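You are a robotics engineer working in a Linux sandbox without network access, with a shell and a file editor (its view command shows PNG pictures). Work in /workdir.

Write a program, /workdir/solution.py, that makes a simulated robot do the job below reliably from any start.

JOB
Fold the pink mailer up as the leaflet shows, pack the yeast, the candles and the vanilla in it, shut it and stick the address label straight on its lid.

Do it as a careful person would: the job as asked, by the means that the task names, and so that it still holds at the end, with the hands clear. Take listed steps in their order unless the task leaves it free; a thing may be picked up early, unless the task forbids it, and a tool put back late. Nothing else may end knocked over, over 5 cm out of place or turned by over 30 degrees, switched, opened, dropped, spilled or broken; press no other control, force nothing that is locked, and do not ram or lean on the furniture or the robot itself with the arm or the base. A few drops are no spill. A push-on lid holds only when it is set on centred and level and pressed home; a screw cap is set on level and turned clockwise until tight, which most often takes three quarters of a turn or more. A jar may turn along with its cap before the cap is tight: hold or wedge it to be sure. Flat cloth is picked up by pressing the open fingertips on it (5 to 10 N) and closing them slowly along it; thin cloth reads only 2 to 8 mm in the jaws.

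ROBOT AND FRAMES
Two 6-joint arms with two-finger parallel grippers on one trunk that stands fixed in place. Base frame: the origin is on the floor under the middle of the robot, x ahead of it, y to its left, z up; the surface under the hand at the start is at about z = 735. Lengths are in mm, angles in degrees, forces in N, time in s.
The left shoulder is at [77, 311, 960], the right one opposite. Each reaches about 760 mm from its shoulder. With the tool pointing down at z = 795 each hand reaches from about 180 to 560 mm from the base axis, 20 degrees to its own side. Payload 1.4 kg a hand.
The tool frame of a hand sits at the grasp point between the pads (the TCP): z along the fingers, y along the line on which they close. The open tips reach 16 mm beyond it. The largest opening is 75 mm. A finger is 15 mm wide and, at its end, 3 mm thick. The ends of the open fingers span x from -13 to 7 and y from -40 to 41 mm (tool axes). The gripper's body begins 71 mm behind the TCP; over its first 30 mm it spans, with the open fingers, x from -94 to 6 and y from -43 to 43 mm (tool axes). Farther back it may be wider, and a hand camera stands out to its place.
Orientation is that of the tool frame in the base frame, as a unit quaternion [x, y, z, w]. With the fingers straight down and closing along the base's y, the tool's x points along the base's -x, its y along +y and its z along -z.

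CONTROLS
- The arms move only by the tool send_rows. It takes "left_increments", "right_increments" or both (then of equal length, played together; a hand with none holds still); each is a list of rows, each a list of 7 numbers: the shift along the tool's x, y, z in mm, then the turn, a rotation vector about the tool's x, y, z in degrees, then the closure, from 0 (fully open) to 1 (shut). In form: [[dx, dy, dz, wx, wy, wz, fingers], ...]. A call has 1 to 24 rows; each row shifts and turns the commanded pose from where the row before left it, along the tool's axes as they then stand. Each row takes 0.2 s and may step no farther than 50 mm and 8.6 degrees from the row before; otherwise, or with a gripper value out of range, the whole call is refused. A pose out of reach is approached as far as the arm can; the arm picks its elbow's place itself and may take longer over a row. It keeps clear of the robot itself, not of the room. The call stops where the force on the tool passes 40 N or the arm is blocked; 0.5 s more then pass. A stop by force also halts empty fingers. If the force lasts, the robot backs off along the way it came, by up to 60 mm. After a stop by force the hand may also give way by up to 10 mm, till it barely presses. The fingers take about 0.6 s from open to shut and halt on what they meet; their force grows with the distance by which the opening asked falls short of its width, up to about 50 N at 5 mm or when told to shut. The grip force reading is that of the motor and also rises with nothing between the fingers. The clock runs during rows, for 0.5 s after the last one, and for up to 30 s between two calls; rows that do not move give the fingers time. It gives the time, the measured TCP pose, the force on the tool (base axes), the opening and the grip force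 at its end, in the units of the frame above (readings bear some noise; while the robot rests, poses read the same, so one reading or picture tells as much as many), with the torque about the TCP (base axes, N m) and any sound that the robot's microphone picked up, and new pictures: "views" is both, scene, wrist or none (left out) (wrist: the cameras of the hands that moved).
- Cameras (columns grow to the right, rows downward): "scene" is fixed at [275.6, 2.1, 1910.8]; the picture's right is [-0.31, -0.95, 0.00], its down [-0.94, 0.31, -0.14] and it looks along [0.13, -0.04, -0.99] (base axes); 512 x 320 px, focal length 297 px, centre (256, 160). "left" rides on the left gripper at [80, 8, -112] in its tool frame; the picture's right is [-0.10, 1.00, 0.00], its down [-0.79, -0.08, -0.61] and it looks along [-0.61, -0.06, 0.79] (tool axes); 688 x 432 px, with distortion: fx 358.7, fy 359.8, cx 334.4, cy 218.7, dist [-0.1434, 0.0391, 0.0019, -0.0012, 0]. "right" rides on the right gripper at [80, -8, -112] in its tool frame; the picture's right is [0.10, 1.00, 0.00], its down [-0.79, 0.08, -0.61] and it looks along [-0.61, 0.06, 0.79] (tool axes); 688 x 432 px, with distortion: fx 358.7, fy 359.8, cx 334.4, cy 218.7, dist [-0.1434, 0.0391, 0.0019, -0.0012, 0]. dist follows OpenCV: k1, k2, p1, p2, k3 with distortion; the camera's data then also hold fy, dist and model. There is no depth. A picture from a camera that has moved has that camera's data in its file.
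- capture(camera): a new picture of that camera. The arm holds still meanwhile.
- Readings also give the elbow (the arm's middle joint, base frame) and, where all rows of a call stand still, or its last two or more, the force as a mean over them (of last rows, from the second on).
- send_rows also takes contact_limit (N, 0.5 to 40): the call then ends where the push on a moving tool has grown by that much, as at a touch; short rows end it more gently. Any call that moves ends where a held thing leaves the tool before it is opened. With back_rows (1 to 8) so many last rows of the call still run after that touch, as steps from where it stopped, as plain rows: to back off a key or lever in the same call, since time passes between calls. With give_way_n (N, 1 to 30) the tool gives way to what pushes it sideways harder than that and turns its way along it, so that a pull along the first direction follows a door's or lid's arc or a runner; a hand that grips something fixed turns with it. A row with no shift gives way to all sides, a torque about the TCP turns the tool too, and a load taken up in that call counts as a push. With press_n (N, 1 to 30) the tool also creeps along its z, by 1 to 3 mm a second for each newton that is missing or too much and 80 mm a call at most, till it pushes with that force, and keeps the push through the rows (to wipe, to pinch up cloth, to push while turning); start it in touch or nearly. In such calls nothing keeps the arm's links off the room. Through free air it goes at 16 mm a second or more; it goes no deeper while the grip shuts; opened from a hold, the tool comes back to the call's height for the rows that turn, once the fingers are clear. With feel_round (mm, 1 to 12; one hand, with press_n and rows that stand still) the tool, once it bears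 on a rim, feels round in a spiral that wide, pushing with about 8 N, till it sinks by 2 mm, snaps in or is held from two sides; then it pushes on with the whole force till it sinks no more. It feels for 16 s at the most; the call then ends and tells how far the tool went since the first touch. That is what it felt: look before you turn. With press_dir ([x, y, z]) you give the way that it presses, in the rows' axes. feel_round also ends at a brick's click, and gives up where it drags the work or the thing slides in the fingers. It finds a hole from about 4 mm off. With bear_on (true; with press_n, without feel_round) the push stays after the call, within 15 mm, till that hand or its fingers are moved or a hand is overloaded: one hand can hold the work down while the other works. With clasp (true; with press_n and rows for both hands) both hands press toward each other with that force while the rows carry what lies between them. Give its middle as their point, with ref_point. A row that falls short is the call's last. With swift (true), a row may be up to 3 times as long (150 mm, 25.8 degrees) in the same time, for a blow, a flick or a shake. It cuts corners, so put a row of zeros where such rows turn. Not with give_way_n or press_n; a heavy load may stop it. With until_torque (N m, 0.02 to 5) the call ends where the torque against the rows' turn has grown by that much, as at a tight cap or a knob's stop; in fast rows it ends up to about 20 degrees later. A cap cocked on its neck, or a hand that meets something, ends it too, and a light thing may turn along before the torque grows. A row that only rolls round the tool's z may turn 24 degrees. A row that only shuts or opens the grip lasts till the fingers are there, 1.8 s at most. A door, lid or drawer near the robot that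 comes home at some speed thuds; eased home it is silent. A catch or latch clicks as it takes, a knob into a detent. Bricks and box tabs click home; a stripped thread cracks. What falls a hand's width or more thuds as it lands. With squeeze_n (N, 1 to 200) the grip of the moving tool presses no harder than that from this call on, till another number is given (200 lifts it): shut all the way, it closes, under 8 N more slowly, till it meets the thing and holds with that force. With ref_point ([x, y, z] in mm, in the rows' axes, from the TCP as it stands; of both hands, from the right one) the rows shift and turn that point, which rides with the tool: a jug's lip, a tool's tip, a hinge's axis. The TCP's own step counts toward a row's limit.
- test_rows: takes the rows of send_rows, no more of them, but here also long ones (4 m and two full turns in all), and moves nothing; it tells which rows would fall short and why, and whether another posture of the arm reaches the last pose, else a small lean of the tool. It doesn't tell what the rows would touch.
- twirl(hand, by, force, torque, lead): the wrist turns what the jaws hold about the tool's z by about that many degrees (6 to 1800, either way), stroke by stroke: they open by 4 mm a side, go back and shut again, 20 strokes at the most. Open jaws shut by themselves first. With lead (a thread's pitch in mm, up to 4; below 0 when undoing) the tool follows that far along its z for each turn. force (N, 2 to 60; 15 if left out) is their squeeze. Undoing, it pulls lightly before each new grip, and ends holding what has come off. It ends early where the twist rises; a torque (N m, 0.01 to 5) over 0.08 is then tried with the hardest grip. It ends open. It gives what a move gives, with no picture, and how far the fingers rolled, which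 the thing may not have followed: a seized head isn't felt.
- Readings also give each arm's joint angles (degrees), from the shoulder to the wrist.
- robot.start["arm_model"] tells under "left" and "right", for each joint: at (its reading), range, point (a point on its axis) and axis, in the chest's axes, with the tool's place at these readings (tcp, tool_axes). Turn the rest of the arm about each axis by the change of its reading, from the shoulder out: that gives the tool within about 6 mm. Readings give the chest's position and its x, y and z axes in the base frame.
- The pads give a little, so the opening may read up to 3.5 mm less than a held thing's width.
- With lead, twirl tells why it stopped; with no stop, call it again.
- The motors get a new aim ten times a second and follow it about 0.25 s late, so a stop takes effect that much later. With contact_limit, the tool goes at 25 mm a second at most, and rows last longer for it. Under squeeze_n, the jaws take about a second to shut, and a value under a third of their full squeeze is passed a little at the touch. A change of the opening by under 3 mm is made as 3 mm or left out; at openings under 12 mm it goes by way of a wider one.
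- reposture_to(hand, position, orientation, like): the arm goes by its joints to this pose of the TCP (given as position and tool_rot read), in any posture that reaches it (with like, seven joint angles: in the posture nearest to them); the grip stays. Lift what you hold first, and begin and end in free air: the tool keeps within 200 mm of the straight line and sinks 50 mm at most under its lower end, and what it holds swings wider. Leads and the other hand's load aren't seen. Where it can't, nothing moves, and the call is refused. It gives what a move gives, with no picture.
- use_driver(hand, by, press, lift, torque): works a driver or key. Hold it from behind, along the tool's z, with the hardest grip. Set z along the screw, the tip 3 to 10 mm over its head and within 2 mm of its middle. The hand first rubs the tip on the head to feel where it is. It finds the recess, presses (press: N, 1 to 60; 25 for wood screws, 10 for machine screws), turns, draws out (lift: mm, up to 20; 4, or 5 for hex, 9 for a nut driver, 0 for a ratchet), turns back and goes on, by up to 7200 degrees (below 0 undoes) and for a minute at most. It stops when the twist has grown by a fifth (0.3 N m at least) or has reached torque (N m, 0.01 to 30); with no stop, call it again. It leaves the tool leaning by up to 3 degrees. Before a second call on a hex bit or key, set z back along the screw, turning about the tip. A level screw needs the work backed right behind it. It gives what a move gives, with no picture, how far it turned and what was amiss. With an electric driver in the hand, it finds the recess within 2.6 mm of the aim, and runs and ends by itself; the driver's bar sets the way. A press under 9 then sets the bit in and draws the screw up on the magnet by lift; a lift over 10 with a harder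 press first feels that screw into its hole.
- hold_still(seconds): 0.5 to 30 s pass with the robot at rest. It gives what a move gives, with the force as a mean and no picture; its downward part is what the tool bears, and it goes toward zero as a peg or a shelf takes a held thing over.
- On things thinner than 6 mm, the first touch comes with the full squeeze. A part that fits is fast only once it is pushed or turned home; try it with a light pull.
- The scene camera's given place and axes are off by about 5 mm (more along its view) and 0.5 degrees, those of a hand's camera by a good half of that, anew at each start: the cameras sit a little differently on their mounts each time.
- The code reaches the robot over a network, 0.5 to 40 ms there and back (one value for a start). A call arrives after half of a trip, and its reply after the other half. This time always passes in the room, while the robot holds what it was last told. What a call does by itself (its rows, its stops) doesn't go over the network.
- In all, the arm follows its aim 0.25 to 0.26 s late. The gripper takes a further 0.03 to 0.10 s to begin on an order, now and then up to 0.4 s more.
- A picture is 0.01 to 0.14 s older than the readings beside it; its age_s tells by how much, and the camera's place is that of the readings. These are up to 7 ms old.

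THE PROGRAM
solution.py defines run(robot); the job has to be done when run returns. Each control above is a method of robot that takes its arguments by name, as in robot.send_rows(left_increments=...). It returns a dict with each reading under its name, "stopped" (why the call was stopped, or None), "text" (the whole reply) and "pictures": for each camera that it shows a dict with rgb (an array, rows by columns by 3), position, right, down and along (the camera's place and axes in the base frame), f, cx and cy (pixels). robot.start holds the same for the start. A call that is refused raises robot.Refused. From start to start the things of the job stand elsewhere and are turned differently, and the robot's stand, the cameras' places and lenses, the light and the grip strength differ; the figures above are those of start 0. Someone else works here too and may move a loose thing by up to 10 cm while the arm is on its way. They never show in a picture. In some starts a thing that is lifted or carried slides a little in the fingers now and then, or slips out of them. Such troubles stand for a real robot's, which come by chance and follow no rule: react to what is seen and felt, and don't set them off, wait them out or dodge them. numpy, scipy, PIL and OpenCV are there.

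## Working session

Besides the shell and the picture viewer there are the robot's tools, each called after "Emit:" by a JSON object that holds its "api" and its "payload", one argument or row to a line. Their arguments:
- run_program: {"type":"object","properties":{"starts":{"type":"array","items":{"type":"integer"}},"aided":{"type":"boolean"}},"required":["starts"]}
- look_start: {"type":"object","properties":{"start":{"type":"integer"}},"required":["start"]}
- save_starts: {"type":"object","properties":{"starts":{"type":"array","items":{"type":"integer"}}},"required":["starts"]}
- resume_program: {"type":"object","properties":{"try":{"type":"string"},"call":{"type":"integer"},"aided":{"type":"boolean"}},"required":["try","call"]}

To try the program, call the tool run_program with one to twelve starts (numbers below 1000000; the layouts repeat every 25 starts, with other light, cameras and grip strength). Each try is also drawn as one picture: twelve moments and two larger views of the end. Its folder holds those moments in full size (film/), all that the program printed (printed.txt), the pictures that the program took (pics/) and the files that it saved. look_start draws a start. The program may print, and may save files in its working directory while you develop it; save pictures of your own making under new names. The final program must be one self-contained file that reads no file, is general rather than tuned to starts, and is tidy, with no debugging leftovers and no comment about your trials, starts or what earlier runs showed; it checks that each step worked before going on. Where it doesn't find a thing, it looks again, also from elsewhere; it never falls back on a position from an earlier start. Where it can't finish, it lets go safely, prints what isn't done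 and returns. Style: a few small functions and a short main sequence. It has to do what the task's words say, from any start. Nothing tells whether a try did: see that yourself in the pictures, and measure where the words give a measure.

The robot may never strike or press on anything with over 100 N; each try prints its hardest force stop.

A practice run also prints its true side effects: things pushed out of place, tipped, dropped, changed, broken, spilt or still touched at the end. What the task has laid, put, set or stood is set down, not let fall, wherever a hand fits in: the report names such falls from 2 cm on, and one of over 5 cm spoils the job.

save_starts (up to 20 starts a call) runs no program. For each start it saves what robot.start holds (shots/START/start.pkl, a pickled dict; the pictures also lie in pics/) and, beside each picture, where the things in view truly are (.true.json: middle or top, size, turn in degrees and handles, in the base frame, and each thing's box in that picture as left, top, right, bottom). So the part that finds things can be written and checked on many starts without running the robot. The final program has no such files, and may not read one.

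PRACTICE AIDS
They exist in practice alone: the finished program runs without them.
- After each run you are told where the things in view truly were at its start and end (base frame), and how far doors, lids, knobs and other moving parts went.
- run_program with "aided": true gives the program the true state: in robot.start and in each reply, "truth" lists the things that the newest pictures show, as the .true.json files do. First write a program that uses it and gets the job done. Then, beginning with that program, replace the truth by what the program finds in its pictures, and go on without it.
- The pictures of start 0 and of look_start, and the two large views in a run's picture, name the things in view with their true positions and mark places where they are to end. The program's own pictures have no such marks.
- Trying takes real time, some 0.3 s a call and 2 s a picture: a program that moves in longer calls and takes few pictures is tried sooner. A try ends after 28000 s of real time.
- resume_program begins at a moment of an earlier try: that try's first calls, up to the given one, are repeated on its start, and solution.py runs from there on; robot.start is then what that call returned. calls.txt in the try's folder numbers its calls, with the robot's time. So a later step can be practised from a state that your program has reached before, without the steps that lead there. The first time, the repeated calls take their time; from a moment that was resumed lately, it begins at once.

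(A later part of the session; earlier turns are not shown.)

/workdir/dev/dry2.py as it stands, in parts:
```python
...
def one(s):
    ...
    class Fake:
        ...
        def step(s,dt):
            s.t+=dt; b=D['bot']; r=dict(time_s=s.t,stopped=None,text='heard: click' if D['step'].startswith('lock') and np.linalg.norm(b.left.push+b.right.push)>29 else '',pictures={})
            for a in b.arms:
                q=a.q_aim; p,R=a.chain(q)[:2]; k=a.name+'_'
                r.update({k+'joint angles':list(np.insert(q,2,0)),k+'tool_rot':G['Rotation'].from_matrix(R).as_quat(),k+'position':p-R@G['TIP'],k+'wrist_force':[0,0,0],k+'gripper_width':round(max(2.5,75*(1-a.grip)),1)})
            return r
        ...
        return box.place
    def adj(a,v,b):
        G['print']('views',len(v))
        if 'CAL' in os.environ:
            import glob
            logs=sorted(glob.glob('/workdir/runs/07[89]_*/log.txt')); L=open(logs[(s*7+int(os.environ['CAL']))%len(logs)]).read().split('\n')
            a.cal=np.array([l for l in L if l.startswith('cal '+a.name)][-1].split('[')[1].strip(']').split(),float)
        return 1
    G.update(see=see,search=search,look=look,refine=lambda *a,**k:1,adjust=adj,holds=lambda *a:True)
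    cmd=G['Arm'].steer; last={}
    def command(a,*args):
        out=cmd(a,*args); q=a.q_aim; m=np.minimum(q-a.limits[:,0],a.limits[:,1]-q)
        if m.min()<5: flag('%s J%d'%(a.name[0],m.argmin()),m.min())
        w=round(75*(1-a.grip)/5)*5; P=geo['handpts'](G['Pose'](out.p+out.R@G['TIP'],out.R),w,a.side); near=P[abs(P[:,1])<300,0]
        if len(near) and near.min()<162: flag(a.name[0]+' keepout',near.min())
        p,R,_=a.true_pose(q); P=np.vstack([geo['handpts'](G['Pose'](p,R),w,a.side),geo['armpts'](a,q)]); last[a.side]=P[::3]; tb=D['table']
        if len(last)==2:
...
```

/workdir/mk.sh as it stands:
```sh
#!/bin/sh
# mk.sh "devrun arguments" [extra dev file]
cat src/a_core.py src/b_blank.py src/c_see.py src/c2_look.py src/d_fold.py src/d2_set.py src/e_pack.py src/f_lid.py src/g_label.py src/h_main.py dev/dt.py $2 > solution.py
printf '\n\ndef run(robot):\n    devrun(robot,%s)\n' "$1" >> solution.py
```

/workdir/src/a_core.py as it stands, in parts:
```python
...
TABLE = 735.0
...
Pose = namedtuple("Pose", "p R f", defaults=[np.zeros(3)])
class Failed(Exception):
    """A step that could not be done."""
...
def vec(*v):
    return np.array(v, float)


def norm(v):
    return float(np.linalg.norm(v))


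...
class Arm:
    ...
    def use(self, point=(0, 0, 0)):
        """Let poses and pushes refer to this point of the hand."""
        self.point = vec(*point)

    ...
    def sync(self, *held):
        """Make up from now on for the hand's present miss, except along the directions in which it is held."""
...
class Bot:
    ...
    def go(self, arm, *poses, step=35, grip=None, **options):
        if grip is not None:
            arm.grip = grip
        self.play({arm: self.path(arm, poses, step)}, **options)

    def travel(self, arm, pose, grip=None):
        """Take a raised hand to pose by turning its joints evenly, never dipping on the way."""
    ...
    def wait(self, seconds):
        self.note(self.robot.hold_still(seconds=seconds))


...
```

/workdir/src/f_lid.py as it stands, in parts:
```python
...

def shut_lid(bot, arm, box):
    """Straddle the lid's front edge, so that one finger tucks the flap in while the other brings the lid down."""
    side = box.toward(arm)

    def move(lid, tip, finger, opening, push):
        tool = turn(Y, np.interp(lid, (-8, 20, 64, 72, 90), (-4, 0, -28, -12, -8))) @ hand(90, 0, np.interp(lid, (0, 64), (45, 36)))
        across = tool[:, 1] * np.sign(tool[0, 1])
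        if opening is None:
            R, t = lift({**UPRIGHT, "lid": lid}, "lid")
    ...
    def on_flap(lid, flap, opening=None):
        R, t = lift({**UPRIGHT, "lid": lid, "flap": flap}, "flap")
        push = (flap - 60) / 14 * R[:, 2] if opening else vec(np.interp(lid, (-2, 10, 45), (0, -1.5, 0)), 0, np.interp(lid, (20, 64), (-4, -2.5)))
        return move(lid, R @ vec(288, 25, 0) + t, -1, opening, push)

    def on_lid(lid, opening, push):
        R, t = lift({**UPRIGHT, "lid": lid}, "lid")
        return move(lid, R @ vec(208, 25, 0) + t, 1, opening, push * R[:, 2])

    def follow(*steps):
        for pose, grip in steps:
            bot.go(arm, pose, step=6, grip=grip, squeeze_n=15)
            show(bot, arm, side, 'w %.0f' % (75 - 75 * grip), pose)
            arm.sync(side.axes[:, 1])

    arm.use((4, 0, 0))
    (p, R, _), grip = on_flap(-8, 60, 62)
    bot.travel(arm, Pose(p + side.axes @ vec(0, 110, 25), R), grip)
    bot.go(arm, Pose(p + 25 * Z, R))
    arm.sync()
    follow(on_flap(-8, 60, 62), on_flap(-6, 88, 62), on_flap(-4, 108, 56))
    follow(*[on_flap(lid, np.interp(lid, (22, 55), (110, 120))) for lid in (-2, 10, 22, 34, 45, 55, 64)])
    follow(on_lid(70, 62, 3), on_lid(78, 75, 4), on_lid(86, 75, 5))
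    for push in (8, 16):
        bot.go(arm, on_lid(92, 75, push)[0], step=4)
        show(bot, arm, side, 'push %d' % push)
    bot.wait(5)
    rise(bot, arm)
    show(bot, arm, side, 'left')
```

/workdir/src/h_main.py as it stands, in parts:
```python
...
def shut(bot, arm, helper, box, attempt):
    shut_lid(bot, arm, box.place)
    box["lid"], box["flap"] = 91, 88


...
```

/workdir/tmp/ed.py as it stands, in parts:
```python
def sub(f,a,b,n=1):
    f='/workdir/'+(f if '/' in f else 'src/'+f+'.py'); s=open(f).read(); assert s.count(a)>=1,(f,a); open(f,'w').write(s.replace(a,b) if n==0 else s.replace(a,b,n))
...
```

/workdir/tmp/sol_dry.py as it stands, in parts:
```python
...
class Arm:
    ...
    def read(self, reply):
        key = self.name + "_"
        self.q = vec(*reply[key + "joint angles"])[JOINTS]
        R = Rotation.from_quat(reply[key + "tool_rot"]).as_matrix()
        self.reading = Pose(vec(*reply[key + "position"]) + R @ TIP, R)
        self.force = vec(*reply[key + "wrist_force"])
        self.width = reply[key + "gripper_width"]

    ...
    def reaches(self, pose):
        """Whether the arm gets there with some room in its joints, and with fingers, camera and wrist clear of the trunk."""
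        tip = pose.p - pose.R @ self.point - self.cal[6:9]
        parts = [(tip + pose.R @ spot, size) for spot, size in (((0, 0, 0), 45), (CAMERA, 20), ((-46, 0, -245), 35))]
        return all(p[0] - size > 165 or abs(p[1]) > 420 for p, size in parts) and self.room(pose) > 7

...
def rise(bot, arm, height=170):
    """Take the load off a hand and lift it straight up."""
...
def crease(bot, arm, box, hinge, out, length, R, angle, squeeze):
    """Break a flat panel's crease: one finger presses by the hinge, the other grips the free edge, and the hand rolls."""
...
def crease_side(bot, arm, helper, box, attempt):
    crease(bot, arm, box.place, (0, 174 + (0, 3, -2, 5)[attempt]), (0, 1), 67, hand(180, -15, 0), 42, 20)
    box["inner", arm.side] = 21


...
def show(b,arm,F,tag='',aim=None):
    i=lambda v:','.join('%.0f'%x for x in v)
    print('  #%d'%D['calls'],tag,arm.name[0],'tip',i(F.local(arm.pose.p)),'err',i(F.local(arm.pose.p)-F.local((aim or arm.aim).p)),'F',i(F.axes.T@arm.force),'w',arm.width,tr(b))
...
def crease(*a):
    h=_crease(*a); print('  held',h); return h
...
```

```bash
cd /workdir && grep -h "would meet" runs/080_*/log.txt | cut -c1-200 | head -20; grep -l "would meet" runs/080_*/log.txt; for s in 18 22; do grep -n -B6 -A6 "would meet" runs/080_start$s/log.txt | cut -c1-190 | head -24; done
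```

```text
  #87 TEXT left hand out of reach, row 1 (row 1: the arm would meet the robot's body; short by 16.0 mm and 0.0 degrees)
  #88 TEXT left hand out of reach, row 1 (row 1: the arm would meet the robot's body; short by 3.0 mm and 0.0 degrees)
  #218 TEXT right hand out of reach, row 10 (row 10: the arm would meet the robot's body; short by 5.0 mm and 1.0 degrees)
  #313 TEXT right hand out of reach, row 4 (row 4: the arm would meet the other arm; short by 8.0 mm and 0.0 degrees)
  #314 TEXT right hand out of reach, row 1 (row 1: the arm would meet the other arm; short by 4.0 mm and 0.0 degrees)
  #353 TEXT right hand out of reach, row 4 (row 4: the arm would meet the other arm; short by 19.0 mm and 0.0 degrees)
  #354 TEXT right hand out of reach, row 1 (row 1: the arm would meet the other arm; short by 4.0 mm and 0.0 degrees)
  #393 TEXT right hand out of reach, row 4 (row 4: the arm would meet the other arm; short by 6.0 mm and 0.0 degrees)
  #394 TEXT right hand out of reach, row 1 (row 1: the arm would meet the other arm; short by 6.0 mm and 0.0 degrees)
  #266 TEXT right hand out of reach, row 12 (row 12: the arm would meet the robot's body; short by 6.0 mm and 1.0 degrees)
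runs/080_start18/log.txt
runs/080_start21/log.txt
runs/080_start22/log.txt
10-  #76 found vanilla est [329.8 412.4  30. ] off [ 1.5 -1.7] -1.2 z 744.0 tilt 0 w 74.9 inbox [-52.5 443.9] 38
11-  #76 found address label est [ 477.8 -358.2    8.9] off [-1.4  0.9] -1.4 z 810.0 tilt 0 w 74.9 inbox [ 187.7 -306.4] 17
12-== move the cartons aside  resume call 77  t=94
13-move green [329.8 412.4  30. ] 20 [273. 440.   0.]
14-  #79 seen vanilla est [324.3 414.5  30.7] off [-4.   0.4] -0.6 z 744.0 tilt 0 w 74.9 inbox [-52.5 443.9] 38
15-  #83 lifted vanilla est [324.3 414.5  30.7] off [-7.  -0.6] -0.6 z 761.0 tilt 1 w 45.1 inbox [-49.6 445.3] 38
16:  #87 TEXT left hand out of reach, row 1 (row 1: the arm would meet the robot's body; short by 16.0 mm and 0.0 degrees)
17:  #88 TEXT left hand out of reach, row 1 (row 1: the arm would meet the robot's body; short by 3.0 mm and 0.0 degrees)
18-  #91 put vanilla est [324.3 414.5  30.7] off [ 49.1 -24.3] 30.4 z 744.0 tilt 0 w 52.2 inbox [-108.1  462.3] 7
19-move blue [475.1 244.1  17.1] 35 [513. 365.   0.]
20-  #95 seen candles est [470.  245.3  15.6] off [-2.2  0.5] -0.7 z 744.0 tilt 0 w 74.9 inbox [110.2 292.6] 23
21-  #100 lifted candles est [470.  245.3  15.6] off [-3.2  1.5] 0.3 z 756.0 tilt 1 w 40.6 inbox [111.3 291.7] 22
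22-  #108 put candles est [470.  245.3  15.6] off [ -44.6 -119.7] 15.3 z 744.0 tilt 0 w 47.7 inbox [138.2 417. ] 7
23-== lay the blank straight  resume call 111  t=140
--
38-== crease the left wall  resume call 196  t=255
39-  #200 pinched l tip -3,167,6 err -3,-1,3 F -1,1,25 w 69.4 M362,31 y-3 t0
40-  #203 rolled l tip -4,172,6 err -4,4,3 F -1,1,26 w 62.4 M362,31 y-3 t0 Li=44
41-  held True
42-#213 look8 [361.4  31.   -2.6] off [-0.5  0.1  0.2] Li=22 
43-== crease the right wall  resume call 214  t=293
44:  #218 TEXT right hand out of reach, row 10 (row 10: the arm would meet the robot's body; short by 5.0 mm and 1.0 degrees)
45-  #219 pinched r tip -4,167,5 err -4,-1,2 F 1,0,19 w 66.9 M361,29 y-3 t0 Li=22
46-  #222 rolled r tip -2,175,6 err -2,5,3 F -1,5,16 w 60.2 M361,29 y-3 t0 Li=22 Ri=42
53-== crease the left wall  resume call 244  t=345
54-  #249 pinched l tip -5,169,3 err -5,1,-0 F -0,-1,27 w 70.1 M351,-51 y-2 t0
55-  #252 rolled l tip -3,172,5 err -3,4,2 F 0,0,23 w 62.4 M351,-51 y-2 t0 Li=46
56-  held True
57-#262 look9 [352.2 -49.2  -1.8] off [ 0.2  1.3 -0. ] Li=22 
58-== crease the right wall  resume call 263  t=384
59:  #266 TEXT right hand out of reach, row 12 (row 12: the arm would meet the robot's body; short by 6.0 mm and 1.0 degrees)
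60-  #267 pinched r tip -3,166,4 err -3,-2,1 F 1,1,25 w 68.2 M351,-53 y-2 t0 Li=22
61-  #270 rolled r tip 2,172,5 err 2,3,2 F 0,4,20 w 61.6 M351,-53 y-2 t0 Li=22 Ri=44
62-  held True
63-#280 look10 [351.  -50.7  -2. ] off [-0.1  0.9 -0.2] Li=22 Rt=0(+4) Ri=21(-5) 
64-== lift the lid  resume call 281  t=419
65-  #284 pinched r tip 57,116,4 err -2,-0,1 F -1,0,27 w 63.7 M353,-53 y-2 t0 Li=22 Ri=21
```

```bash
cd /workdir && cat tmp/ed.py && python3 - <<'E'
exec(open('tmp/ed.py').read())
sub('a_core','abs(p[1]) > 420','abs(p[1]) > 460')
sub('h_main','crease(bot, arm, box.place, (0, 174 +','crease(bot, arm, box.place, (20, 174 +')
E
sed -i "s/k+'gripper_width':round(max(2.5,75\*(1-a.grip)),1)/k+'gripper_width':round(max(9 if D['step'].startswith('lock') else 2.5,75*(1-a.grip)),1)/" dev/dry2.py
sh mk.sh ""; cp solution.py tmp/sol_dry.py; (CAL=1 python3 dev/dry2.py 18 22 6 > tmp/d1.txt 2>&1 &) ; CAL=2 python3 dev/dry2.py 21 8 5; sleep 3; cat tmp/d1.txt; grep "==" runs/080_start6/log.txt | tail -4
```

```text
def sub(f,a,b,n=1):
    f='/workdir/'+(f if '/' in f else 'src/'+f+'.py'); s=open(f).read(); assert s.count(a)>=1,(f,a); open(f,'w').write(s.replace(a,b) if n==0 else s.replace(a,b,n))
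def func(f,name,new):
    import re
    f='/workdir/src/'+f+'.py'; s=open(f).read(); m=re.search(r'^def %s\(.*?(?=^\n\n\S|\Z)'%name,s,re.S|re.M); assert m,name
    open(f,'w').write(s[:m.start()]+new.lstrip('\n')+s[m.end():])
## 21 t=399 calls 246 pics 74 edge 308 station [394.1  14.7   0. ] trouble: the back wall slipped out of the fingers trouble: the back wall slipped out of the fingers trouble: the back wall slipped out of the fingers trouble: the back wall slipped out of the fingers FAILED lift the lid #246 the fold stays at 0 degrees ['step']  views 10 11 10 10
   
## 8 t=395 calls 246 pics 72 edge 248 station [367.1 -15.4   0. ] trouble: the back wall slipped out of the fingers trouble: the back wall slipped out of the fingers trouble: the back wall slipped out of the fingers trouble: the back wall slipped out of the fingers FAILED lift the lid #246 the fold stays at 0 degrees ['step']  views 8 11 10 10
   
## 5 t=376 calls 228 pics 72 edge 248 station [384.4 -40.6   0. ] trouble: the back wall slipped out of the fingers trouble: the back wall slipped out of the fingers trouble: the back wall slipped out of the fingers trouble: the back wall slipped out of the fingers FAILED lift the lid #228 the fold stays at 0 degrees ['step']  views 10 10 10 10
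   
## 18 t=401 calls 246 pics 74 edge 208 station [368.   29.1   0. ] trouble: the back wall slipped out of the fingers trouble: the back wall slipped out of the fingers trouble: the back wall slipped out of the fingers trouble: the back wall slipped out of the fingers FAILED lift the lid #246 the fold stays at 0 degrees ['step']  views 10 10 10 11
   
## 22 t=392 calls 238 pics 69 edge 196 station [356.  -39.5   0. ] trouble: the back wall slipped out of the fingers trouble: the back wall slipped out of the fingers trouble: the back wall slipped out of the fingers trouble: the back wall slipped out of the fingers FAILED lift the lid #238 the fold stays at 0 degrees ['step']  views 7 10 9 10
   
## 6 t=391 calls 241 pics 70 edge 244 station [380.1 -41.5   0. ] trouble: the back wall slipped out of the fingers trouble: the back wall slipped out of the fingers trouble: the back wall slipped out of the fingers trouble: the back wall slipped out of the fingers FAILED lift the lid #241 the fold stays at 0 degrees ['step']  views 7 10 10 10
   
== turn in the right back ear  resume call 467  t=726
== turn in the left front ear  resume call 502  t=776
== turn in the right front ear  resume call 527  t=824
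== lock the left wall  resume call 552  t=872
```

```bash
cd /workdir && python3 - <<'E'
exec(open('tmp/ed.py').read())
sub('dev/dry2.py',"    G.update(see=see,","    cr=G['crease']; G['crease']=lambda *a:[cr(*a),True][1]\n    G.update(see=see,")
E
(CAL=1 python3 dev/dry2.py 18 22 6 > tmp/d1.txt 2>&1 &) ; CAL=2 python3 dev/dry2.py 21 8 5; sleep 6; cat tmp/d1.txt; sh mk.sh "truth=True,resume='080_start6'"
```

```text
## 21 t=1141 calls 711 pics 123 edge 308 station [394.1  14.7   0. ] views 10 11 10 10
   raise the front wall/stroke l keepout 152
## 8 t=1139 calls 712 pics 121 edge 248 station [367.1 -15.4   0. ] views 8 11 10 10
   
## 5 t=1126 calls 694 pics 121 edge 248 station [384.4 -40.6   0. ] views 10 10 10 10
   
## 18 t=1147 calls 712 pics 123 edge 208 station [368.   29.1   0. ] views 10 10 10 11
   raise the front wall/stroke l keepout 136; lock the left wall/seat l keepout 160; lock the right wall/stroke feeder 8; bend the flap/bend_flap l J5 3; bend the flap/rise l J5 3
## 22 t=1139 calls 705 pics 118 edge 196 station [356.  -39.5   0. ] views 7 10 9 10
   
## 6 t=1138 calls 707 pics 119 edge 244 station [380.1 -41.5   0. ] views 7 10 10 10
   
```

Emit:
{"api": "resume_program", "payload": {
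  "try": "080_start6",
  "call": 552,
  "aided": true
}}

```text
start 6: the program ran to its end; ended at 1414 s after 367 calls; force stops 0; side effects: none; picture: runs/081_start6/film.png
truly, at the start (base frame, mm): pink mailer middle [383.0, -192.0, 736.0], turned -83.0 degrees; yeast middle [295.0, 108.0, 745.0], turned 147.0 degrees; pink mailer inside top [387.0, -192.0, 738.0], turned -83.0 degrees; candles middle [421.0, 176.0, 744.0], turned -90.0 degrees; vanilla middle [507.0, 62.0, 744.0], turned -38.0 degrees; address label middle [539.0, -505.0, 810.0], turned -95.0 degrees; pink mailer front wall middle [288.0, -204.0, 736.0], turned to 0.0 degrees (shut 90.0, open 0.0); pink mailer right front ear middle [305.0, -326.0, 736.0], turned to -0.0 degrees (shut 90.0, open 0.0); pink mailer right outer wall middle [400.0, -324.0, 736.0], turned to 0.0 degrees (shut 90.0, open 0.0); pink mailer left front ear middle [274.0, -83.0, 736.0], turned to -0.0 degrees (shut 90.0, open 0.0); pink mailer back wall middle [478.0, -180.0, 736.0], turned to -0.0 degrees (shut 90.0, open 0.0); pink mailer left outer wall middle [366.0, -60.0, 736.0], turned to 0.0 degrees (shut 90.0, open 0.0); pink mailer right wall top middle [405.0, -362.0, 736.0], turned to 0.0 degrees (shut 90.0, open 0.0); pink mailer right back ear middle [492.0, -302.0, 736.0], turned to 0.0 degrees (shut 90.0, open 0.0); pink mailer left wall top middle [362.0, -23.0, 736.0], turned to 0.0 degrees (shut 90.0, open 0.0); pink mailer right inner wall middle [409.0, -399.0, 736.0], turned to 0.0 degrees (shut 90.0, open 0.0)
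truly, at the end (base frame, mm): pink mailer middle [257.0, -88.0, 736.0], turned -96.0 degrees; candles middle [233.0, -150.0, 747.0], turned -96.0 degrees; address label middle [539.0, -505.0, 810.0], turned -95.0 degrees; pink mailer lid middle [258.0, -88.0, 818.0], turned to 77.2 degrees (shut 90.0, open 0.0); pink mailer right wall top middle [247.0, -182.0, 805.0], turned to 91.5 degrees (shut 90.0, open 0.0); pink mailer tuck flap middle [199.0, -82.0, 799.0], turned to 100.0 degrees (shut 90.0, open 0.0); pink mailer right lid wing middle [244.0, -174.0, 793.0], turned to 88.9 degrees (shut 90.0, open 0.0); pink mailer front wall middle [195.0, -81.0, 771.0], turned to 89.6 degrees (shut 90.0, open 0.0); pink mailer back wall middle [317.0, -94.0, 771.0], turned to 91.0 degrees (shut 90.0, open 0.0); pink mailer left lid wing middle [261.0, -3.0, 793.0], turned to 95.5 degrees (shut 90.0, open 0.0); pink mailer left wall top middle [266.0, 7.0, 806.0], turned to 89.2 degrees (shut 90.0, open 0.0); pink mailer left outer wall middle [266.0, 10.0, 771.0], turned to 89.6 degrees (shut 90.0, open 0.0)
truly, parts that move: pink mailer front wall turns from 90 (shut) to 0 (open) degrees: 0 at the start, 0 to 147.8 on the way, 89.6 at the end; pink mailer right front ear turns from 90 (shut) to 0 (open) degrees: -0 at the start, -30.9 to 155.1 on the way, 89.5 at the end; pink mailer right outer wall turns from 90 (shut) to 0 (open) degrees: 0 at the start, -0.8 to 90.5 on the way, 89.6 at the end; pink mailer left front ear turns from 90 (shut) to 0 (open) degrees: -0 at the start, -30.9 to 154.4 on the way, 89.5 at the end; pink mailer back wall turns from 90 (shut) to 0 (open) degrees: -0 at the start, -0 to 109.5 on the way, 91 at the end; pink mailer left outer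 wall turns from 90 (shut) to 0 (open) degrees: 0 at the start, 0 to 90.4 on the way, 89.6 at the end; pink mailer right wall top turns from 90 (shut) to 0 (open) degrees: 0 at the start, -0.3 to 93 on the way, 91.5 at the end; pink mailer right back ear turns from 90 (shut) to 0 (open) degrees: 0 at the start, -1.4 to 155.4 on the way, 89.6 at the end
FAILED shut the lid the fold stays at 77 degrees
```

```bash
cd /workdir && cut -c1-165 runs/081_start6/log.txt | grep -v " side [0-9]" | awk 'NR<135'
```

```text
resume lock the left wall 871.8 877.1
== lock the left wall  resume call 552  t=877
  #552 TEXT right hand out of reach, row 8 (row 8: joint 4 at its end (1 is at the shoulder); short by 6.0 mm and 2.0 degrees)
  #556 gripped r tip 46,104,51 err -0,0,-2 F 0,1,2 w 2.2 M412,-48 y2 t0 B=58 F=86 Ri=21 eLB=89 eRB=90 eRF=89
  #557 anchored r tip 22,100,41 err -2,3,-0 F -2,1,14 w 2.2 M410,-45 y2 t0 B=86 F=86 Ri=21 eLB=89 eRB=92 eRF=89
  #583 pinched w 9.0 F [-2.6  2.9  0.7] at [20.8 97.3 30.6] 90.4 57.7 121.8 tab 92.0 4.2 clicks 0
  #585 leant w 18.3 F [ 2.  -4.6 -1.2] at [-45.7  95.1  29.7] 90.4 48.0 124.7 tab 84.6 5.6 clicks 0
  #586 TEXT stopped in row 3 (left hand): the held thing left the tool; the commanded pose is now the measured one
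  #588 TEXT stopped in row 3 (left hand): the held thing left the tool; the commanded pose is now the measured one
  #589 TEXT heard: click, click
  #590 pressed w 10.2 F [  1.6 -10.   28.1] at [-52.1  94.   15.2] 89.7 82.1 98.2 tab 91.9 1.5 clicks 2
  #592 eased w 10.5 F [-0.6 -2.6 28.5] at [-52.2  94.7  15.1] 89.6 92.0 88.3 tab 91.9 0.3 clicks 2
  #593 seated w 10.8 F [-0.9 -1.  13.2] at [-47.6  94.9  20.3] 89.6 91.8 88.3 tab 91.6 0.3 clicks 2
#608 look23 [413.4 -42.7   0.1] off [ 1.2 -2.3  0.1] F=88 B=87(+3) lid=0(-4) eLF=90 eLB=90 Lo=90 Lt=91 Li=88 eRF=89 eRB=89 Ri=21 
== lock the right wall  resume call 609  t=960
  #614 clamped l tip -14,94,49 err 1,-1,-1 F 1,-0,17 w 9.0 M412,-40 y0 t0 B=88 F=88 Li=90 Lo=90 Lt=91 eLB=90 eLF=90 eRF=89
  #639 pinched w 9.0 F [-2.6 -1.5  2.8] at [13.3 97.  30. ] 90.4 57.8 121.7 tab 91.9 4.2 clicks 2
  #641 leant w 18.0 F [1.8 3.  0.4] at [-50.5  98.5  30.2] 90.4 49.6 123.9 tab 85.4 5.4 clicks 2
  #642 TEXT stopped in row 3 (right hand): the held thing left the tool; the commanded pose is now the measured one
  #644 TEXT stopped in row 3 (right hand): the held thing left the tool; the commanded pose is now the measured one
  #645 TEXT heard: click, click
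  #646 pressed w 10.5 F [-2.8  6.2 34. ] at [-51.2 101.4  19.8] 89.6 93.0 87.4 tab 92.0 0.2 clicks 4
  #648 eased w 10.8 F [-4.2  0.5 33.5] at [-52.3 101.1  19.3] 89.6 93.0 87.4 tab 92.0 0.2 clicks 4
  #649 seated w 10.8 F [-4.2 -0.4 19.2] at [-49.1  97.7  21.9] 89.7 93.0 87.4 tab 92.0 0.2 clicks 4
#664 look24 [414.6 -46.5   0.3] off [ 1.4 -1.1  0.2] F=89 B=89 eLF=90 eLB=90 Lo=90 Lt=90 Li=90 eRF=90 eRB=90 Ro=90 Rt=92 Ri=88 
== pack the cartons  resume call 665  t=1045
  #667 seen yeast est [529.2 285.5  -0.4] off [-3.6  1.7] -0.5 z 745.0 tilt 0 w 75.0 inbox [120. 329.] 0
  #672 lifted yeast est [529.2 285.5  -0.4] off [0.4 1.7] -1.5 z 748.0 tilt 1 w 49.3 inbox [116. 329.] 1
  #681 put yeast est [529.2 285.5  -0.4] off [107.1 287.9] -1.5 z 748.0 tilt 0 w 56.1 inbox [ 9. 43.] 1
  #685 seen candles est [421.5 288.5   0.6] off [-1.2  1.9] -0.5 z 744.0 tilt 0 w 75.0 inbox [ 10. 332.] 1
  #690 lifted candles est [421.5 288.5   0.6] off [-3.2  2.9] -0.5 z 754.0 tilt 1 w 40.6 inbox [ 12. 331.] 1
  #699 put candles est [421.5 288.5   0.6] off [ -2.7 387.9] 0.5 z 747.0 tilt 0 w 48.4 inbox [ 11. -54.] 0
  #703 seen vanilla est [628.2 288.4  -0.2] off [-7.6  3.5] -0.2 z 744.0 tilt 0 w 75.0 inbox [223. 330.] 0
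  #708 lifted vanilla est [628.2 288.4  -0.2] off [-3.6  3.5] -0.2 z 749.0 tilt 1 w 45.3 inbox [219. 330.] 0
  #717 put vanilla est [628.2 288.4  -0.2] off [201.  339.7] -0.2 z 747.0 tilt 0 w 52.1 inbox [14. -6.] 0
#726 look25 [414.8 -46.1   0.4] off [ 1.7 -0.7  0.4] F=89 B=89 eLF=90 eLB=90 Lo=90 Lt=90 Li=90 eRF=90 eRB=90 Ro=90 Rt=92 Ri=88 
== bend the flap  resume call 727  t=1131
  #732 clamped r tip -62,46,45 err -0,1,-1 F 1,3,16 w 2.5 M414,-45 y1 t0
  #737 gripped l tip 60,57,225 err -0,-0,-4 F 1,1,-0 w 2.5 M414,-45 y1 t0
  #738 flap 30 l tip 70,60,223 err -0,0,0 F 1,-1,-1 w 2.5 M414,-45 y1 t0 flap=22 lid=-3
  #739 flap 60 l tip 83,60,211 err 0,-0,0 F -3,2,3 w 2.5 M414,-45 y1 t0 B=85 flap=55 lid=-12
  #740 flap 90 l tip 94,58,194 err 0,-0,0 F -2,0,3 w 2.5 M414,-45 y0 t0 B=85 flap=86 lid=-22
  #741 flap 110 l tip 102,57,179 err -0,-0,0 F -1,1,4 w 2.5 M414,-45 y0 t0 B=85 flap=106 lid=-29
  #742 flap 122 l tip 109,59,170 err -0,-0,-1 F -3,1,5 w 2.5 M414,-45 y0 t0 B=85 flap=118 lid=-32
  #746 flap left l tip 47,112,192 err -2,-1,-6 F 1,-2,-2 w 30.4 M414,-45 y0 t0 flap=67 lid=-12
#759 look26 [415.7 -47.    0.4] off [ 1.6 -1.6  0.3] F=90 B=90 lid=-12 flap=67(-7) eLF=90 eLB=90(-3) Lo=90(+3) Lt=90 Li=90 eRF=90 eRB=90 Ro=90(+3) Rt=92 Ri=88 
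== fold the left wing  resume call 760  t=1182
  #765 clamped r tip -61,44,48 err 1,-1,2 F -1,-0,20 w 2.5 M414,-45 y0 t0 lid=-12
  #768 wing -22 l tip 119,124,120 err 0,2,-3 F 3,0,0 w 61.7 M414,-45 y0 t0 lid=-12
  #769 wing 0 l tip 102,127,124 err -1,-0,-1 F 5,0,-0 w 61.7 M414,-45 y0 t0 lid=-8 wL=9
  #770 wing 25 l tip 80,123,125 err -5,-1,-1 F 3,1,-2 w 61.7 M414,-45 y0 t1 wL=20
  #771 wing 50 l tip 71,116,126 err 2,2,-1 F 3,2,-1 w 61.7 M414,-45 y0 t1 wL=37
  #772 wing 75 l tip 63,94,136 err 3,-4,9 F -3,3,1 w 61.7 M414,-45 y0 t1 flap=67 lid=-7 wL=77
  #773 wing 95 l tip 56,81,127 err -1,-2,-0 F -2,2,-0 w 61.7 M414,-45 y0 t0 flap=67 lid=-12 wL=97
  #774 wing 115 l tip 61,68,128 err 2,0,3 F -3,2,0 w 61.7 M414,-45 y0 t0 flap=67 lid=-14 wL=113
  #775 wing 135 l tip 71,56,125 err 4,1,1 F -3,1,0 w 61.7 M414,-45 y0 t0 flap=67 lid=-15 wL=132
  #777 pinched l tip 59,40,111 err -3,-0,-8 F 1,0,0 w 14.6 M414,-45 y0 t0 flap=66 lid=-7 wL=167
  #779 wing left l tip 54,158,137 err -5,-3,-9 F 0,0,-1 w 62.3 M414,-45 y0 t0 wL=94
#792 look27 [416.3 -47.    0.2] off [ 2.1 -1.6  0.2] F=90 B=90 lid=-15 flap=66(-5) eLF=90 eLB=90(-6) wL=94 Lo=90 Lt=90 Li=90 eRF=90 eRB=90 Ro=90(+4) Rt=92 Ri=88 
== fold the right wing  resume call 793  t=1236
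  #797 clamped l tip -63,43,46 err -2,-2,-0 F -0,-2,17 w 2.5 M416,-45 y0 t0 lid=-15 wL=94
  #800 wing -22 r tip 118,124,117 err -1,2,-6 F 3,2,-1 w 62.0 M416,-45 y0 t0 wL=94 wR=3
  #801 wing 0 r tip 99,125,122 err -5,-2,-3 F 2,-0,-0 w 62.0 M416,-45 y0 t1 wL=94 wR=11
  #802 wing 25 r tip 84,123,125 err -1,-2,-1 F 3,1,-1 w 61.7 M416,-45 y0 t2 wL=94 wR=20
  #803 wing 50 r tip 74,116,128 err 4,2,0 F 4,3,-1 w 62.0 M415,-45 y0 t2 wL=94 wR=35
  #804 wing 75 r tip 58,94,130 err -2,-4,2 F -0,1,-1 w 62.0 M415,-45 y0 t1 lid=-8 wR=79
  #805 wing 95 r tip 61,82,135 err 4,-1,8 F -1,1,0 w 62.0 M415,-45 y0 t0 flap=66 lid=-12 wR=95
  #806 wing 115 r tip 61,69,124 err 1,1,-2 F -3,2,1 w 62.0 M415,-45 y0 t0 flap=66 lid=-13 wR=111
  #807 wing 135 r tip 70,57,124 err 4,2,-1 F -2,2,1 w 62.0 M416,-45 y0 t0 flap=66 lid=-15 wR=129
  #809 pinched r tip 60,42,114 err -3,2,-4 F 2,0,0 w 14.9 M415,-45 y0 t0 flap=66 lid=-7 wR=166
  #811 wing left r tip 56,162,143 err -2,0,-3 F -1,-1,1 w 61.7 M415,-45 y0 t0 wL=94 wR=93
#824 look28 [417.1 -47.6   0.3] off [ 2.9 -1.2  0.2] F=90 B=90 lid=-15 flap=66 eLF=90 eLB=90(-3) wL=94(+3) Lo=90 Lt=89 Li=90 eRF=90 eRB=90 wR=93 Ro=90(+3) Rt=92 Ri=8
== shut the lid  resume call 825  t=1288
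  #827 w 62 r tip 79,27,216 err 1,2,1 F 2,-1,1 w 61.7 M414,-46 y0 t0 flap=66 lid=-16 wL=94 wR=93
  #828 w 62 r tip 62,31,184 err -4,6,-12 F 2,1,0 w 61.7 M414,-46 y0 t0 flap=66 lid=-14 wL=94 wR=93
  #829 w 56 r tip 62,35,176 err 4,10,-6 F 3,-0,-1 w 55.8 M414,-46 y0 t0 flap=66 lid=-12 wL=94 wR=93
  #830 w 40 r tip 48,35,178 err 1,10,-0 F 1,0,0 w 38.8 M406,-47 y-1 t0 flap=47 lid=-8 wL=94 wR=93
  #831 w 40 r tip 24,33,171 err -2,8,3 F 3,0,1 w 38.8 M390,-44 y-2 t0 flap=42 lid=-4 wL=94 wR=93
  #832 w 42 r tip 14,33,163 err 7,8,9 F 1,1,4 w 40.6 M378,-43 y-2 t0 flap=48 lid=-6 wL=94 wR=93
  #833 w 43 r tip 9,30,156 err 15,5,17 F 1,4,8 w 43.7 M374,-38 y-2 t0 flap=60 lid=-3 wL=94 wR=93
  #834 w 43 r tip 17,20,154 err 31,-5,32 F 2,3,11 w 44.0 M370,-26 y-3 t0 flap=72 lid=-8 wL=94 wR=93
  #835 w 44 r tip 21,11,144 err 40,-14,38 F 2,4,17 w 44.6 M362,-14 y-3 t0 flap=88 lid=-13 wL=94 wR=91
  #836 TEXT stopped in row 12 (right hand): the arm was blocked (hand on something outside); the commanded pose is now the measured one
trouble: stopped in row 12 (right hand): the arm was blocked (hand on something outside); the commanded pose is now the measured one
#847 look29 [409.5 -33.4  -5.9] off [ 49.4 -26.   -1. ] F=90 B=91(+5) lid=-10(+29) flap=67(+12) eLF=90 eLB=90 wL=94 Lo=90 Lt=89 Li=90 eRF=90 eRB=90 wR=88(+4) Ro=90(+
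  #850 w 62 r tip 78,25,216 err 0,-0,1 F 1,-0,1 w 61.7 M360,-7 y-5 t0 flap=67 lid=-10 wL=94 wR=88
  #851 w 62 r tip 63,25,198 err -3,0,1 F 1,-0,1 w 61.7 M360,-7 y-5 t0 flap=89 lid=-3 wL=94 wR=88
  #852 w 56 r tip 58,27,179 err -1,2,-2 F -0,0,3 w 55.8 M360,-7 y-5 t0 flap=116 lid=-10 wL=94 wR=88
  #853 w 40 r tip 43,28,174 err -4,3,-4 F 0,-1,1 w 41.5 M360,-7 y-5 t0 flap=118 wL=94 wR=88
  #854 w 40 r tip 18,28,169 err -8,3,1 F 2,-1,3 w 41.5 M360,-7 y-5 t0 flap=109 lid=13 wL=94 wR=88
  #855 w 42 r tip 11,28,160 err 3,3,6 F 1,0,3 w 41.5 M360,-7 y-5 t0 flap=113 lid=18 wL=94 wR=88
  #856 w 43 r tip -4,28,143 err 2,3,4 F 2,0,4 w 41.9 M360,-7 y-5 t0 flap=118 lid=31 wL=94 wR=88
  #857 w 43 r tip -15,28,126 err -0,3,4 F 2,1,4 w 41.9 M360,-7 y-5 t0 flap=121 lid=43 wL=94 wR=88
  #858 w 44 r tip -22,27,107 err -2,2,1 F -1,1,4 w 41.9 M360,-6 y-5 t0 flap=123 lid=56 wL=94 wR=88
  #859 w 46 r tip -27,26,93 err -4,1,0 F 0,0,3 w 45.3 M362,-5 y-5 t0 flap=117 lid=66 wL=94 wR=89
  #860 w 62 r tip -33,25,90 err 8,0,-0 F -0,1,3 w 62.6 M363,-6 y-5 t0 flap=104 lid=69 wL=94 wR=89
  #861 w 75 r tip -49,25,81 err 2,-0,0 F 1,1,4 w 74.7 M357,-6 y-6 t0 flap=100 lid=77 wL=94 wR=89
  #862 w 75 r tip -46,23,81 err 6,-2,9 F -3,4,11 w 74.7 M357,-6 y-6 t0 flap=100 lid=77 wL=94 wR=89
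  #863 push 8 r tip -40,17,79 err 13,-8,15 F -5,6,19 w 74.7 M357,-6 y-6 t0 flap=100 lid=78 wL=94 wR=89
  #864 push 16 r tip -39,17,75 err 15,-8,11 F -5,4,24 w 74.7 M357,-6 y-6 t0 flap=99 lid=78 wL=94 wR=89
  #866 left r tip -62,30,163 err -8,5,-7 F -1,-0,-2 w 74.7 M351,-6 y-7 t0 flap=99 lid=78 wL=95 wR=89
#873 look30 [353.4  -7.9  -6.8] off [ 2.3 -1.4  0.1] F=90 B=90 lid=78 flap=99(-6) eLF=90 eLB=90 wL=95 Lo=90 Lt=89 Li=90 eRF=90 eRB=90 wR=89 Ro=90 Rt=92 Ri=88 
  #876 w 62 r tip 79,27,215 err 1,2,1 F 3,-1,1 w 62.9 M351,-6 y-7 t0 flap=99 lid=78 wL=95 wR=89
  #877 w 62 r tip 58,32,187 err -7,7,-9 F 3,-1,1 w 62.9 M351,-6 y-7 t0 flap=99 lid=78 wL=95 wR=89
  #878 w 56 r tip 61,35,177 err 3,10,-4 F 2,-0,-0 w 57.0 M351,-6 y-7 t0 flap=99 lid=78 wL=95 wR=89
  #879 w 40 r tip 44,36,174 err -3,11,-4 F 4,-0,-0 w 41.9 M351,-6 y-7 t0 flap=99 lid=78 wL=95 wR=89
  #880 w 40 r tip 15,38,166 err -11,13,-2 F 2,-0,0 w 38.8 M351,-6 y-7 t0 flap=99 lid=78 wL=95 wR=89
  #881 w 42 r tip 8,37,156 err 0,12,1 F 2,-0,2 w 42.8 M351,-6 y-7 t0 flap=99 lid=78 wL=95 wR=89
  #882 w 43 r tip -5,37,143 err 1,12,5 F 2,-0,0 w 42.8 M351,-6 y-7 t0 flap=99 lid=78 wL=95 wR=89
  #883 w 43 r tip -13,35,126 err 2,10,4 F 2,-1,0 w 42.8 M351,-6 y-7 t0 flap=99 lid=78 wL=95 wR=89
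  #884 w 44 r tip -21,34,108 err -2,9,2 F -1,0,1 w 42.8 M351,-6 y-7 t0 flap=99 lid=78 wL=95 wR=89
  #885 w 46 r tip -16,26,108 err 6,1,16 F 1,1,5 w 45.6 M351,-6 y-7 t0 flap=99 lid=78 wL=94 wR=89
  #886 w 62 r tip -20,16,106 err 20,-9,16 F 2,3,6 w 61.4 M342,3 y-8 t0 flap=100 lid=78 wL=95 wR=89
  #887 w 75 r tip -38,-4,104 err 13,-29,22 F 3,4,14 w 74.4 M326,7 y-15 t0 flap=100 lid=78 wL=95 wR=89
  #888 w 75 r tip -35,-23,96 err 17,-48,25 F 3,6,21 w 74.1 M326,7 y-15 t0 flap=100 lid=78 wL=95 wR=89
  #889 TEXT right hand out of reach, row 9 (row 9: the arm would meet the robot's body; short by 3.0 mm and 1.0 degrees)
trouble: the right hand fell short
#900 look31 [268.2 -84.   -5. ] off [ 1.   0.6 -0.1] F=90 B=91 lid=77 flap=100(-7) eLF=90 eLB=90 wL=97 Lo=90 Lt=89 Li=90 eRF=90 eRB=90 wR=89 Ro=90 Rt=92 Ri=88 
  #903 w 62 r tip 79,27,219 err 1,2,4 F 2,-1,1 w 62.0 M267,-85 y-5 t0 flap=100 lid=77 wL=97 wR=89
  #904 w 62 r tip 60,33,188 err -5,8,-9 F 0,1,-1 w 62.0 M267,-85 y-5 t0 flap=100 lid=77 wL=97 wR=89
  #905 w 56 r tip 63,35,180 err 5,10,-1 F 2,-0,1 w 56.1 M267,-85 y-5 t0 flap=100 lid=77 wL=97 wR=89
  #906 w 40 r tip 43,34,174 err -4,9,-4 F -0,0,0 w 40.9 M267,-85 y-5 t0 flap=100 lid=77 wL=97 wR=89
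  #907 w 40 r tip 17,37,166 err -8,12,-2 F 1,1,1 w 40.9 M267,-85 y-5 t0 flap=100 lid=77 wL=97 wR=89
  #908 w 42 r tip 8,37,154 err -0,12,0 F 2,-1,-0 w 40.9 M267,-85 y-5 t0 flap=100 lid=77 wL=97 wR=89
  #909 w 43 r tip -4,36,138 err 1,11,-1 F 2,1,-1 w 40.9 M267,-85 y-5 t0 flap=100 lid=77 wL=97 wR=89
  #910 w 43 r tip -14,36,123 err 1,11,1 F 2,-0,-0 w 44.0 M267,-85 y-5 t0 flap=100 lid=77 wL=97 wR=89
  #911 w 44 r tip -19,35,105 err 0,10,-2 F 2,1,2 w 44.0 M267,-85 y-5 t0 flap=100 lid=77 wL=96 wR=89
  #912 w 46 r tip -17,26,101 err 5,1,8 F 1,2,3 w 44.0 M267,-85 y-5 t11 flap=100 lid=77 wL=96 wR=89
  #913 TEXT right hand out of reach, row 2 (row 2: the arm would meet the robot's body; short by 4.0 mm and 2.0 degrees)
trouble: the right hand fell short
#918 look32 [253.1 -81.6  -5.4] off [-3.1  2.   0.5] F=90 B=91(-3) lid=77(-3) flap=100 eLF=90 eLB=90(-3) wL=96 Lo=90 Lt=89 Li=90 eRF=90 eRB=90 wR=89 Ro=90 Rt=92 Ri=8
FAILED shut the lid #918 the fold stays at 77 degrees ['step'] M256,-84 y-6 t0 flap=100 lid=77 wL=96 wR=89
```

```bash
cd /workdir && python3 - <<'E'
exec(open('tmp/ed.py').read())
sub('f_lid','def shut_lid(bot, arm, box):','def shut_lid(bot, arm, box, start):')
s=open('src/f_lid.py').read()
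i=s.index("    def follow(*steps):")
s=s[:i]+'''    def follow(*steps):
        for pose, grip in steps:
            bot.go(arm, pose, step=6, grip=grip, squeeze_n=15)
            show(bot, arm, side, 'w %.0f' % (75 - 75 * grip), pose)
            if not -11 < (pose.p - arm.pose.p) @ pose.f / max(0.1, norm(pose.f)) < 14:
                raise Failed("the lid did not follow the fingers")
            arm.sync(side.axes[:, 1])

    if start < 62:
        steps = [on_flap(start, 60, 62), on_flap(start + 2, 88, 62), on_flap(start + 4, 108, 56)]
        steps += [on_flap(lid, np.interp(lid, (22, 55), (110, 120))) for lid in (-12, -2, 10, 22, 34, 45, 55, 64) if lid > start + 2]
        steps += [on_lid(70, 62, 3), on_lid(78, 75, 4), on_lid(86, 75, 5)]
    else:  # the flap is in already
        steps = [on_lid(start - 3, 75, 0), on_lid((start + 86) / 2, 75, 4), on_lid(86, 75, 5)]
    arm.use((4, 0, 0))
    (p, R, _), grip = steps[0]
    bot.travel(arm, Pose(p + side.axes @ vec(0, 110, max(25, TABLE + 190 - p[2])), R), grip)
    bot.go(arm, Pose(p + 25 * Z, R))
    arm.sync()
    follow(*steps)
    for push in (8, 16):
        bot.go(arm, on_lid(92, 75, push)[0], step=4)
        show(bot, arm, side, 'push %d' % push)
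    bot.wait(5)
    rise(bot, arm)
    show(bot, arm, side, 'left')
'''
open('src/f_lid.py','w').write(s)
sub('h_main','shut_lid(bot, arm, box.place)','shut_lid(bot, arm, box.place, box["lid"])')
E
sh mk.sh "truth=True,resume='081_start6'"
```

```text
(no output)
```

Emit:
{"api": "resume_program", "payload": {
  "try": "081_start6",
  "call": 825,
  "aided": true
}}

```text
start 6: the program ran to its end; ended at 1350 s after 47 calls; force stops 0; side effects: none; picture: runs/082_start6/film.png
truly, at the start (base frame, mm): pink mailer middle [383.0, -192.0, 736.0], turned -83.0 degrees; yeast middle [295.0, 108.0, 745.0], turned 147.0 degrees; pink mailer inside top [387.0, -192.0, 738.0], turned -83.0 degrees; candles middle [421.0, 176.0, 744.0], turned -90.0 degrees; vanilla middle [507.0, 62.0, 744.0], turned -38.0 degrees; address label middle [539.0, -505.0, 810.0], turned -95.0 degrees; pink mailer front wall middle [288.0, -204.0, 736.0], turned to 0.0 degrees (shut 90.0, open 0.0); pink mailer right front ear middle [305.0, -326.0, 736.0], turned to -0.0 degrees (shut 90.0, open 0.0); pink mailer right outer wall middle [400.0, -324.0, 736.0], turned to 0.0 degrees (shut 90.0, open 0.0); pink mailer left front ear middle [274.0, -83.0, 736.0], turned to -0.0 degrees (shut 90.0, open 0.0); pink mailer back wall middle [478.0, -180.0, 736.0], turned to -0.0 degrees (shut 90.0, open 0.0); pink mailer left outer wall middle [366.0, -60.0, 736.0], turned to 0.0 degrees (shut 90.0, open 0.0); pink mailer right wall top middle [405.0, -362.0, 736.0], turned to 0.0 degrees (shut 90.0, open 0.0); pink mailer right back ear middle [492.0, -302.0, 736.0], turned to 0.0 degrees (shut 90.0, open 0.0); pink mailer left wall top middle [362.0, -23.0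, 736.0], turned to 0.0 degrees (shut 90.0, open 0.0); pink mailer right inner wall middle [409.0, -399.0, 736.0], turned to 0.0 degrees (shut 90.0, open 0.0)
truly, at the end (base frame, mm): pink mailer middle [368.0, -54.0, 736.0], turned -106.0 degrees; address label middle [539.0, -505.0, 810.0], turned -95.0 degrees; pink mailer right front ear middle [309.0, -136.0, 770.0], turned to 89.5 degrees (shut 90.0, open 0.0); pink mailer right wall top middle [342.0, -146.0, 805.0], turned to 91.6 degrees (shut 90.0, open 0.0); pink mailer right lid wing middle [346.0, -137.0, 777.0], turned to 92.5 degrees (shut 90.0, open 0.0); pink mailer right outer wall middle [341.0, -149.0, 771.0], turned to 89.6 degrees (shut 90.0, open 0.0); pink mailer right inner wall middle [343.0, -142.0, 771.0], turned to 87.8 degrees (shut 90.0, open 0.0); pink mailer front wall middle [309.0, -37.0, 771.0], turned to 89.4 degrees (shut 90.0, open 0.0); pink mailer tuck flap middle [312.0, -38.0, 770.0], turned to 88.1 degrees (shut 90.0, open 0.0); pink mailer lid middle [369.0, -54.0, 803.0], turned to 91.5 degrees (shut 90.0, open 0.0); pink mailer back wall middle [427.0, -71.0, 771.0], turned to 90.7 degrees (shut 90.0, open 0.0); pink mailer left lid wing middle [393.0, 27.0, 777.0], turned to 94.5 degrees (shut 90.0, open 0.0); pink mailer left wall top middle [395.0, 37.0, 806.0], turned to 89.3 degrees (shut 90.0, open 0.0); pink mailer left inner wall middle [394.0, 33.0, 772.0], turned to 90.1 degrees (shut 90.0, open 0.0); pink mailer left outer wall middle [396.0, 40.0, 771.0], turned to 89.6 degrees (shut 90.0, open 0.0)
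truly, parts that move: pink mailer front wall turns from 90 (shut) to 0 (open) degrees: 0 at the start, 0 to 91.1 on the way, 89.4 at the end; pink mailer right front ear turns from 90 (shut) to 0 (open) degrees: -0 at the start, -0 to 90.1 on the way, 89.5 at the end; pink mailer right outer wall turns from 90 (shut) to 0 (open) degrees: 0 at the start, 0 to 90.5 on the way, 89.6 at the end; pink mailer left front ear turns from 90 (shut) to 0 (open) degrees: -0 at the start, -0 to 90 on the way, 89.5 at the end; pink mailer back wall turns from 90 (shut) to 0 (open) degrees: -0 at the start, -0 to 91.1 on the way, 90.7 at the end; pink mailer left outer wall turns from 90 (shut) to 0 (open) degrees: 0 at the start, 0 to 90.4 on the way, 89.6 at the end; pink mailer right wall top turns from 90 (shut) to 0 (open) degrees: 0 at the start, 0 to 93 on the way, 91.6 at the end; pink mailer right back ear turns from 90 (shut) to 0 (open) degrees: 0 at the start, 0 to 92.4 on the way, 89.6 at the end
FAILED turn the box the right hand fell short
```

```bash
cd /workdir && cut -c1-175 runs/082_start6/log.txt
```

```text
resume shut the lid 1287.6 1287.6
== shut the lid  resume call 825  t=1288
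  #827 w 62 r tip 99,28,215 err 3,3,-0 F 2,-0,1 w 61.7 M415,-45 y0 t0 flap=67 lid=-15 wL=95 wR=93
  #828 w 62 r tip 81,30,198 err 0,5,-1 F 3,-0,3 w 61.7 M415,-45 y0 t0 flap=74 wL=95 wR=93
  #829 w 56 r tip 77,29,193 err 5,4,9 F 2,1,7 w 55.5 M415,-45 y0 t0 flap=68 lid=6 wL=95 wR=93
  #830 w 41 r tip 64,29,190 err -3,4,7 F -2,1,8 w 43.4 M415,-45 y0 t0 flap=67 lid=10 wL=95 wR=93
  #831 w 40 r tip 43,36,158 err -4,11,-20 F 3,-1,1 w 40.3 M399,-48 y-5 t0 flap=67 lid=15 wL=95 wR=93
trouble: the lid did not follow the fingers
#842 look29 [379.  -53.4 -13.5] off [-0.1 -0.9  0.4] F=90 B=91 lid=3 flap=67 eLF=90(-3) eLB=90 wL=95 Lo=90 Lt=89 Li=90 eRF=90 eRB=90 wR=93(-6) Ro=90(+3) Rt=92 Ri=88 
  #845 w 62 r tip 51,26,209 err -1,1,0 F 2,-1,0 w 62.0 M379,-52 y-14 t0 flap=67 lid=3 wL=95 wR=93
  #846 w 62 r tip 44,27,190 err 1,2,1 F 2,-0,3 w 62.0 M379,-52 y-14 t0 flap=83 lid=11 wL=95 wR=93
  #847 w 56 r tip 37,31,166 err -2,6,-7 F -0,0,2 w 56.4 M379,-52 y-14 t0 flap=118 lid=3 wL=95 wR=93
  #848 w 40 r tip 15,35,161 err -11,10,-7 F 0,-1,1 w 40.3 M377,-52 y-14 t0 flap=117 lid=15 wL=95 wR=93
  #849 w 42 r tip 11,34,158 err 3,9,4 F 1,1,3 w 40.9 M377,-52 y-14 t0 flap=118 lid=17 wL=95 wR=92
  #850 w 43 r tip -2,34,144 err 4,9,6 F 1,0,3 w 41.5 M377,-52 y-14 t0 flap=122 lid=27 wL=95 wR=92
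  #851 w 43 r tip -11,32,125 err 4,7,3 F 1,1,5 w 42.2 M377,-51 y-14 t0 flap=128 lid=39 wL=95 wR=92
  #852 w 44 r tip -19,31,107 err 1,6,0 F -1,1,5 w 42.2 M377,-51 y-14 t0 flap=130 lid=53 wL=95 wR=92
  #853 w 46 r tip -24,30,93 err -1,5,0 F -1,2,5 w 45.9 M378,-51 y-14 t0 flap=126 lid=63 wL=95 wR=92
  #854 w 62 r tip -36,28,93 err 5,3,3 F 1,2,2 w 62.0 M375,-50 y-15 t0 flap=105 lid=64 wL=95 wR=92
  #855 w 75 r tip -53,30,77 err -3,5,-4 F 2,1,2 w 75.0 M367,-49 y-16 t0 flap=98 lid=81 wL=94 wR=92
  #856 w 75 r tip -54,30,70 err -2,5,-1 F -1,0,3 w 75.0 M367,-49 y-16 t0 flap=92 lid=88 wL=94 wR=92
  #857 push 8 r tip -54,30,67 err -1,5,2 F -3,2,12 w 75.0 M367,-49 y-16 t0 flap=88 lid=91 wL=94 wR=92
  #858 push 16 r tip -52,32,67 err 1,7,3 F -5,1,19 w 74.7 M367,-49 y-16 t0 flap=88 lid=92 wL=94 wR=92
  #860 left r tip -53,27,169 err 0,2,-1 F 1,-0,0 w 75.0 M367,-49 y-16 t0 flap=88 lid=92 wL=94 wR=92
#867 look30 [367.7 -50.4 -16.3] off [ 0.  -0.9 -0.3] F=89(+6) B=91 lid=92(+6) flap=88 eLF=90 eLB=90 wL=94 Lo=90 Lt=89 Li=90 eRF=90 eRB=90 wR=92 Ro=90 Rt=92 Ri=88 
== turn the box  resume call 868  t=1342
  #869 TEXT right hand out of reach, row 3 (row 3: the arm would meet the robot's body; short by 21.0 mm and 0.0 degrees)
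trouble: the right hand fell short
  #871 TEXT right hand out of reach, row 1 (row 1: the arm would meet the robot's body; short by 3.0 mm and 0.0 degrees)
FAILED turn the box #871 the right hand fell short ['swing', 'let_go', 'go', 'play'] M368,-49 y-16 t0 flap=88 lid=92 wL=94 wR=92
```

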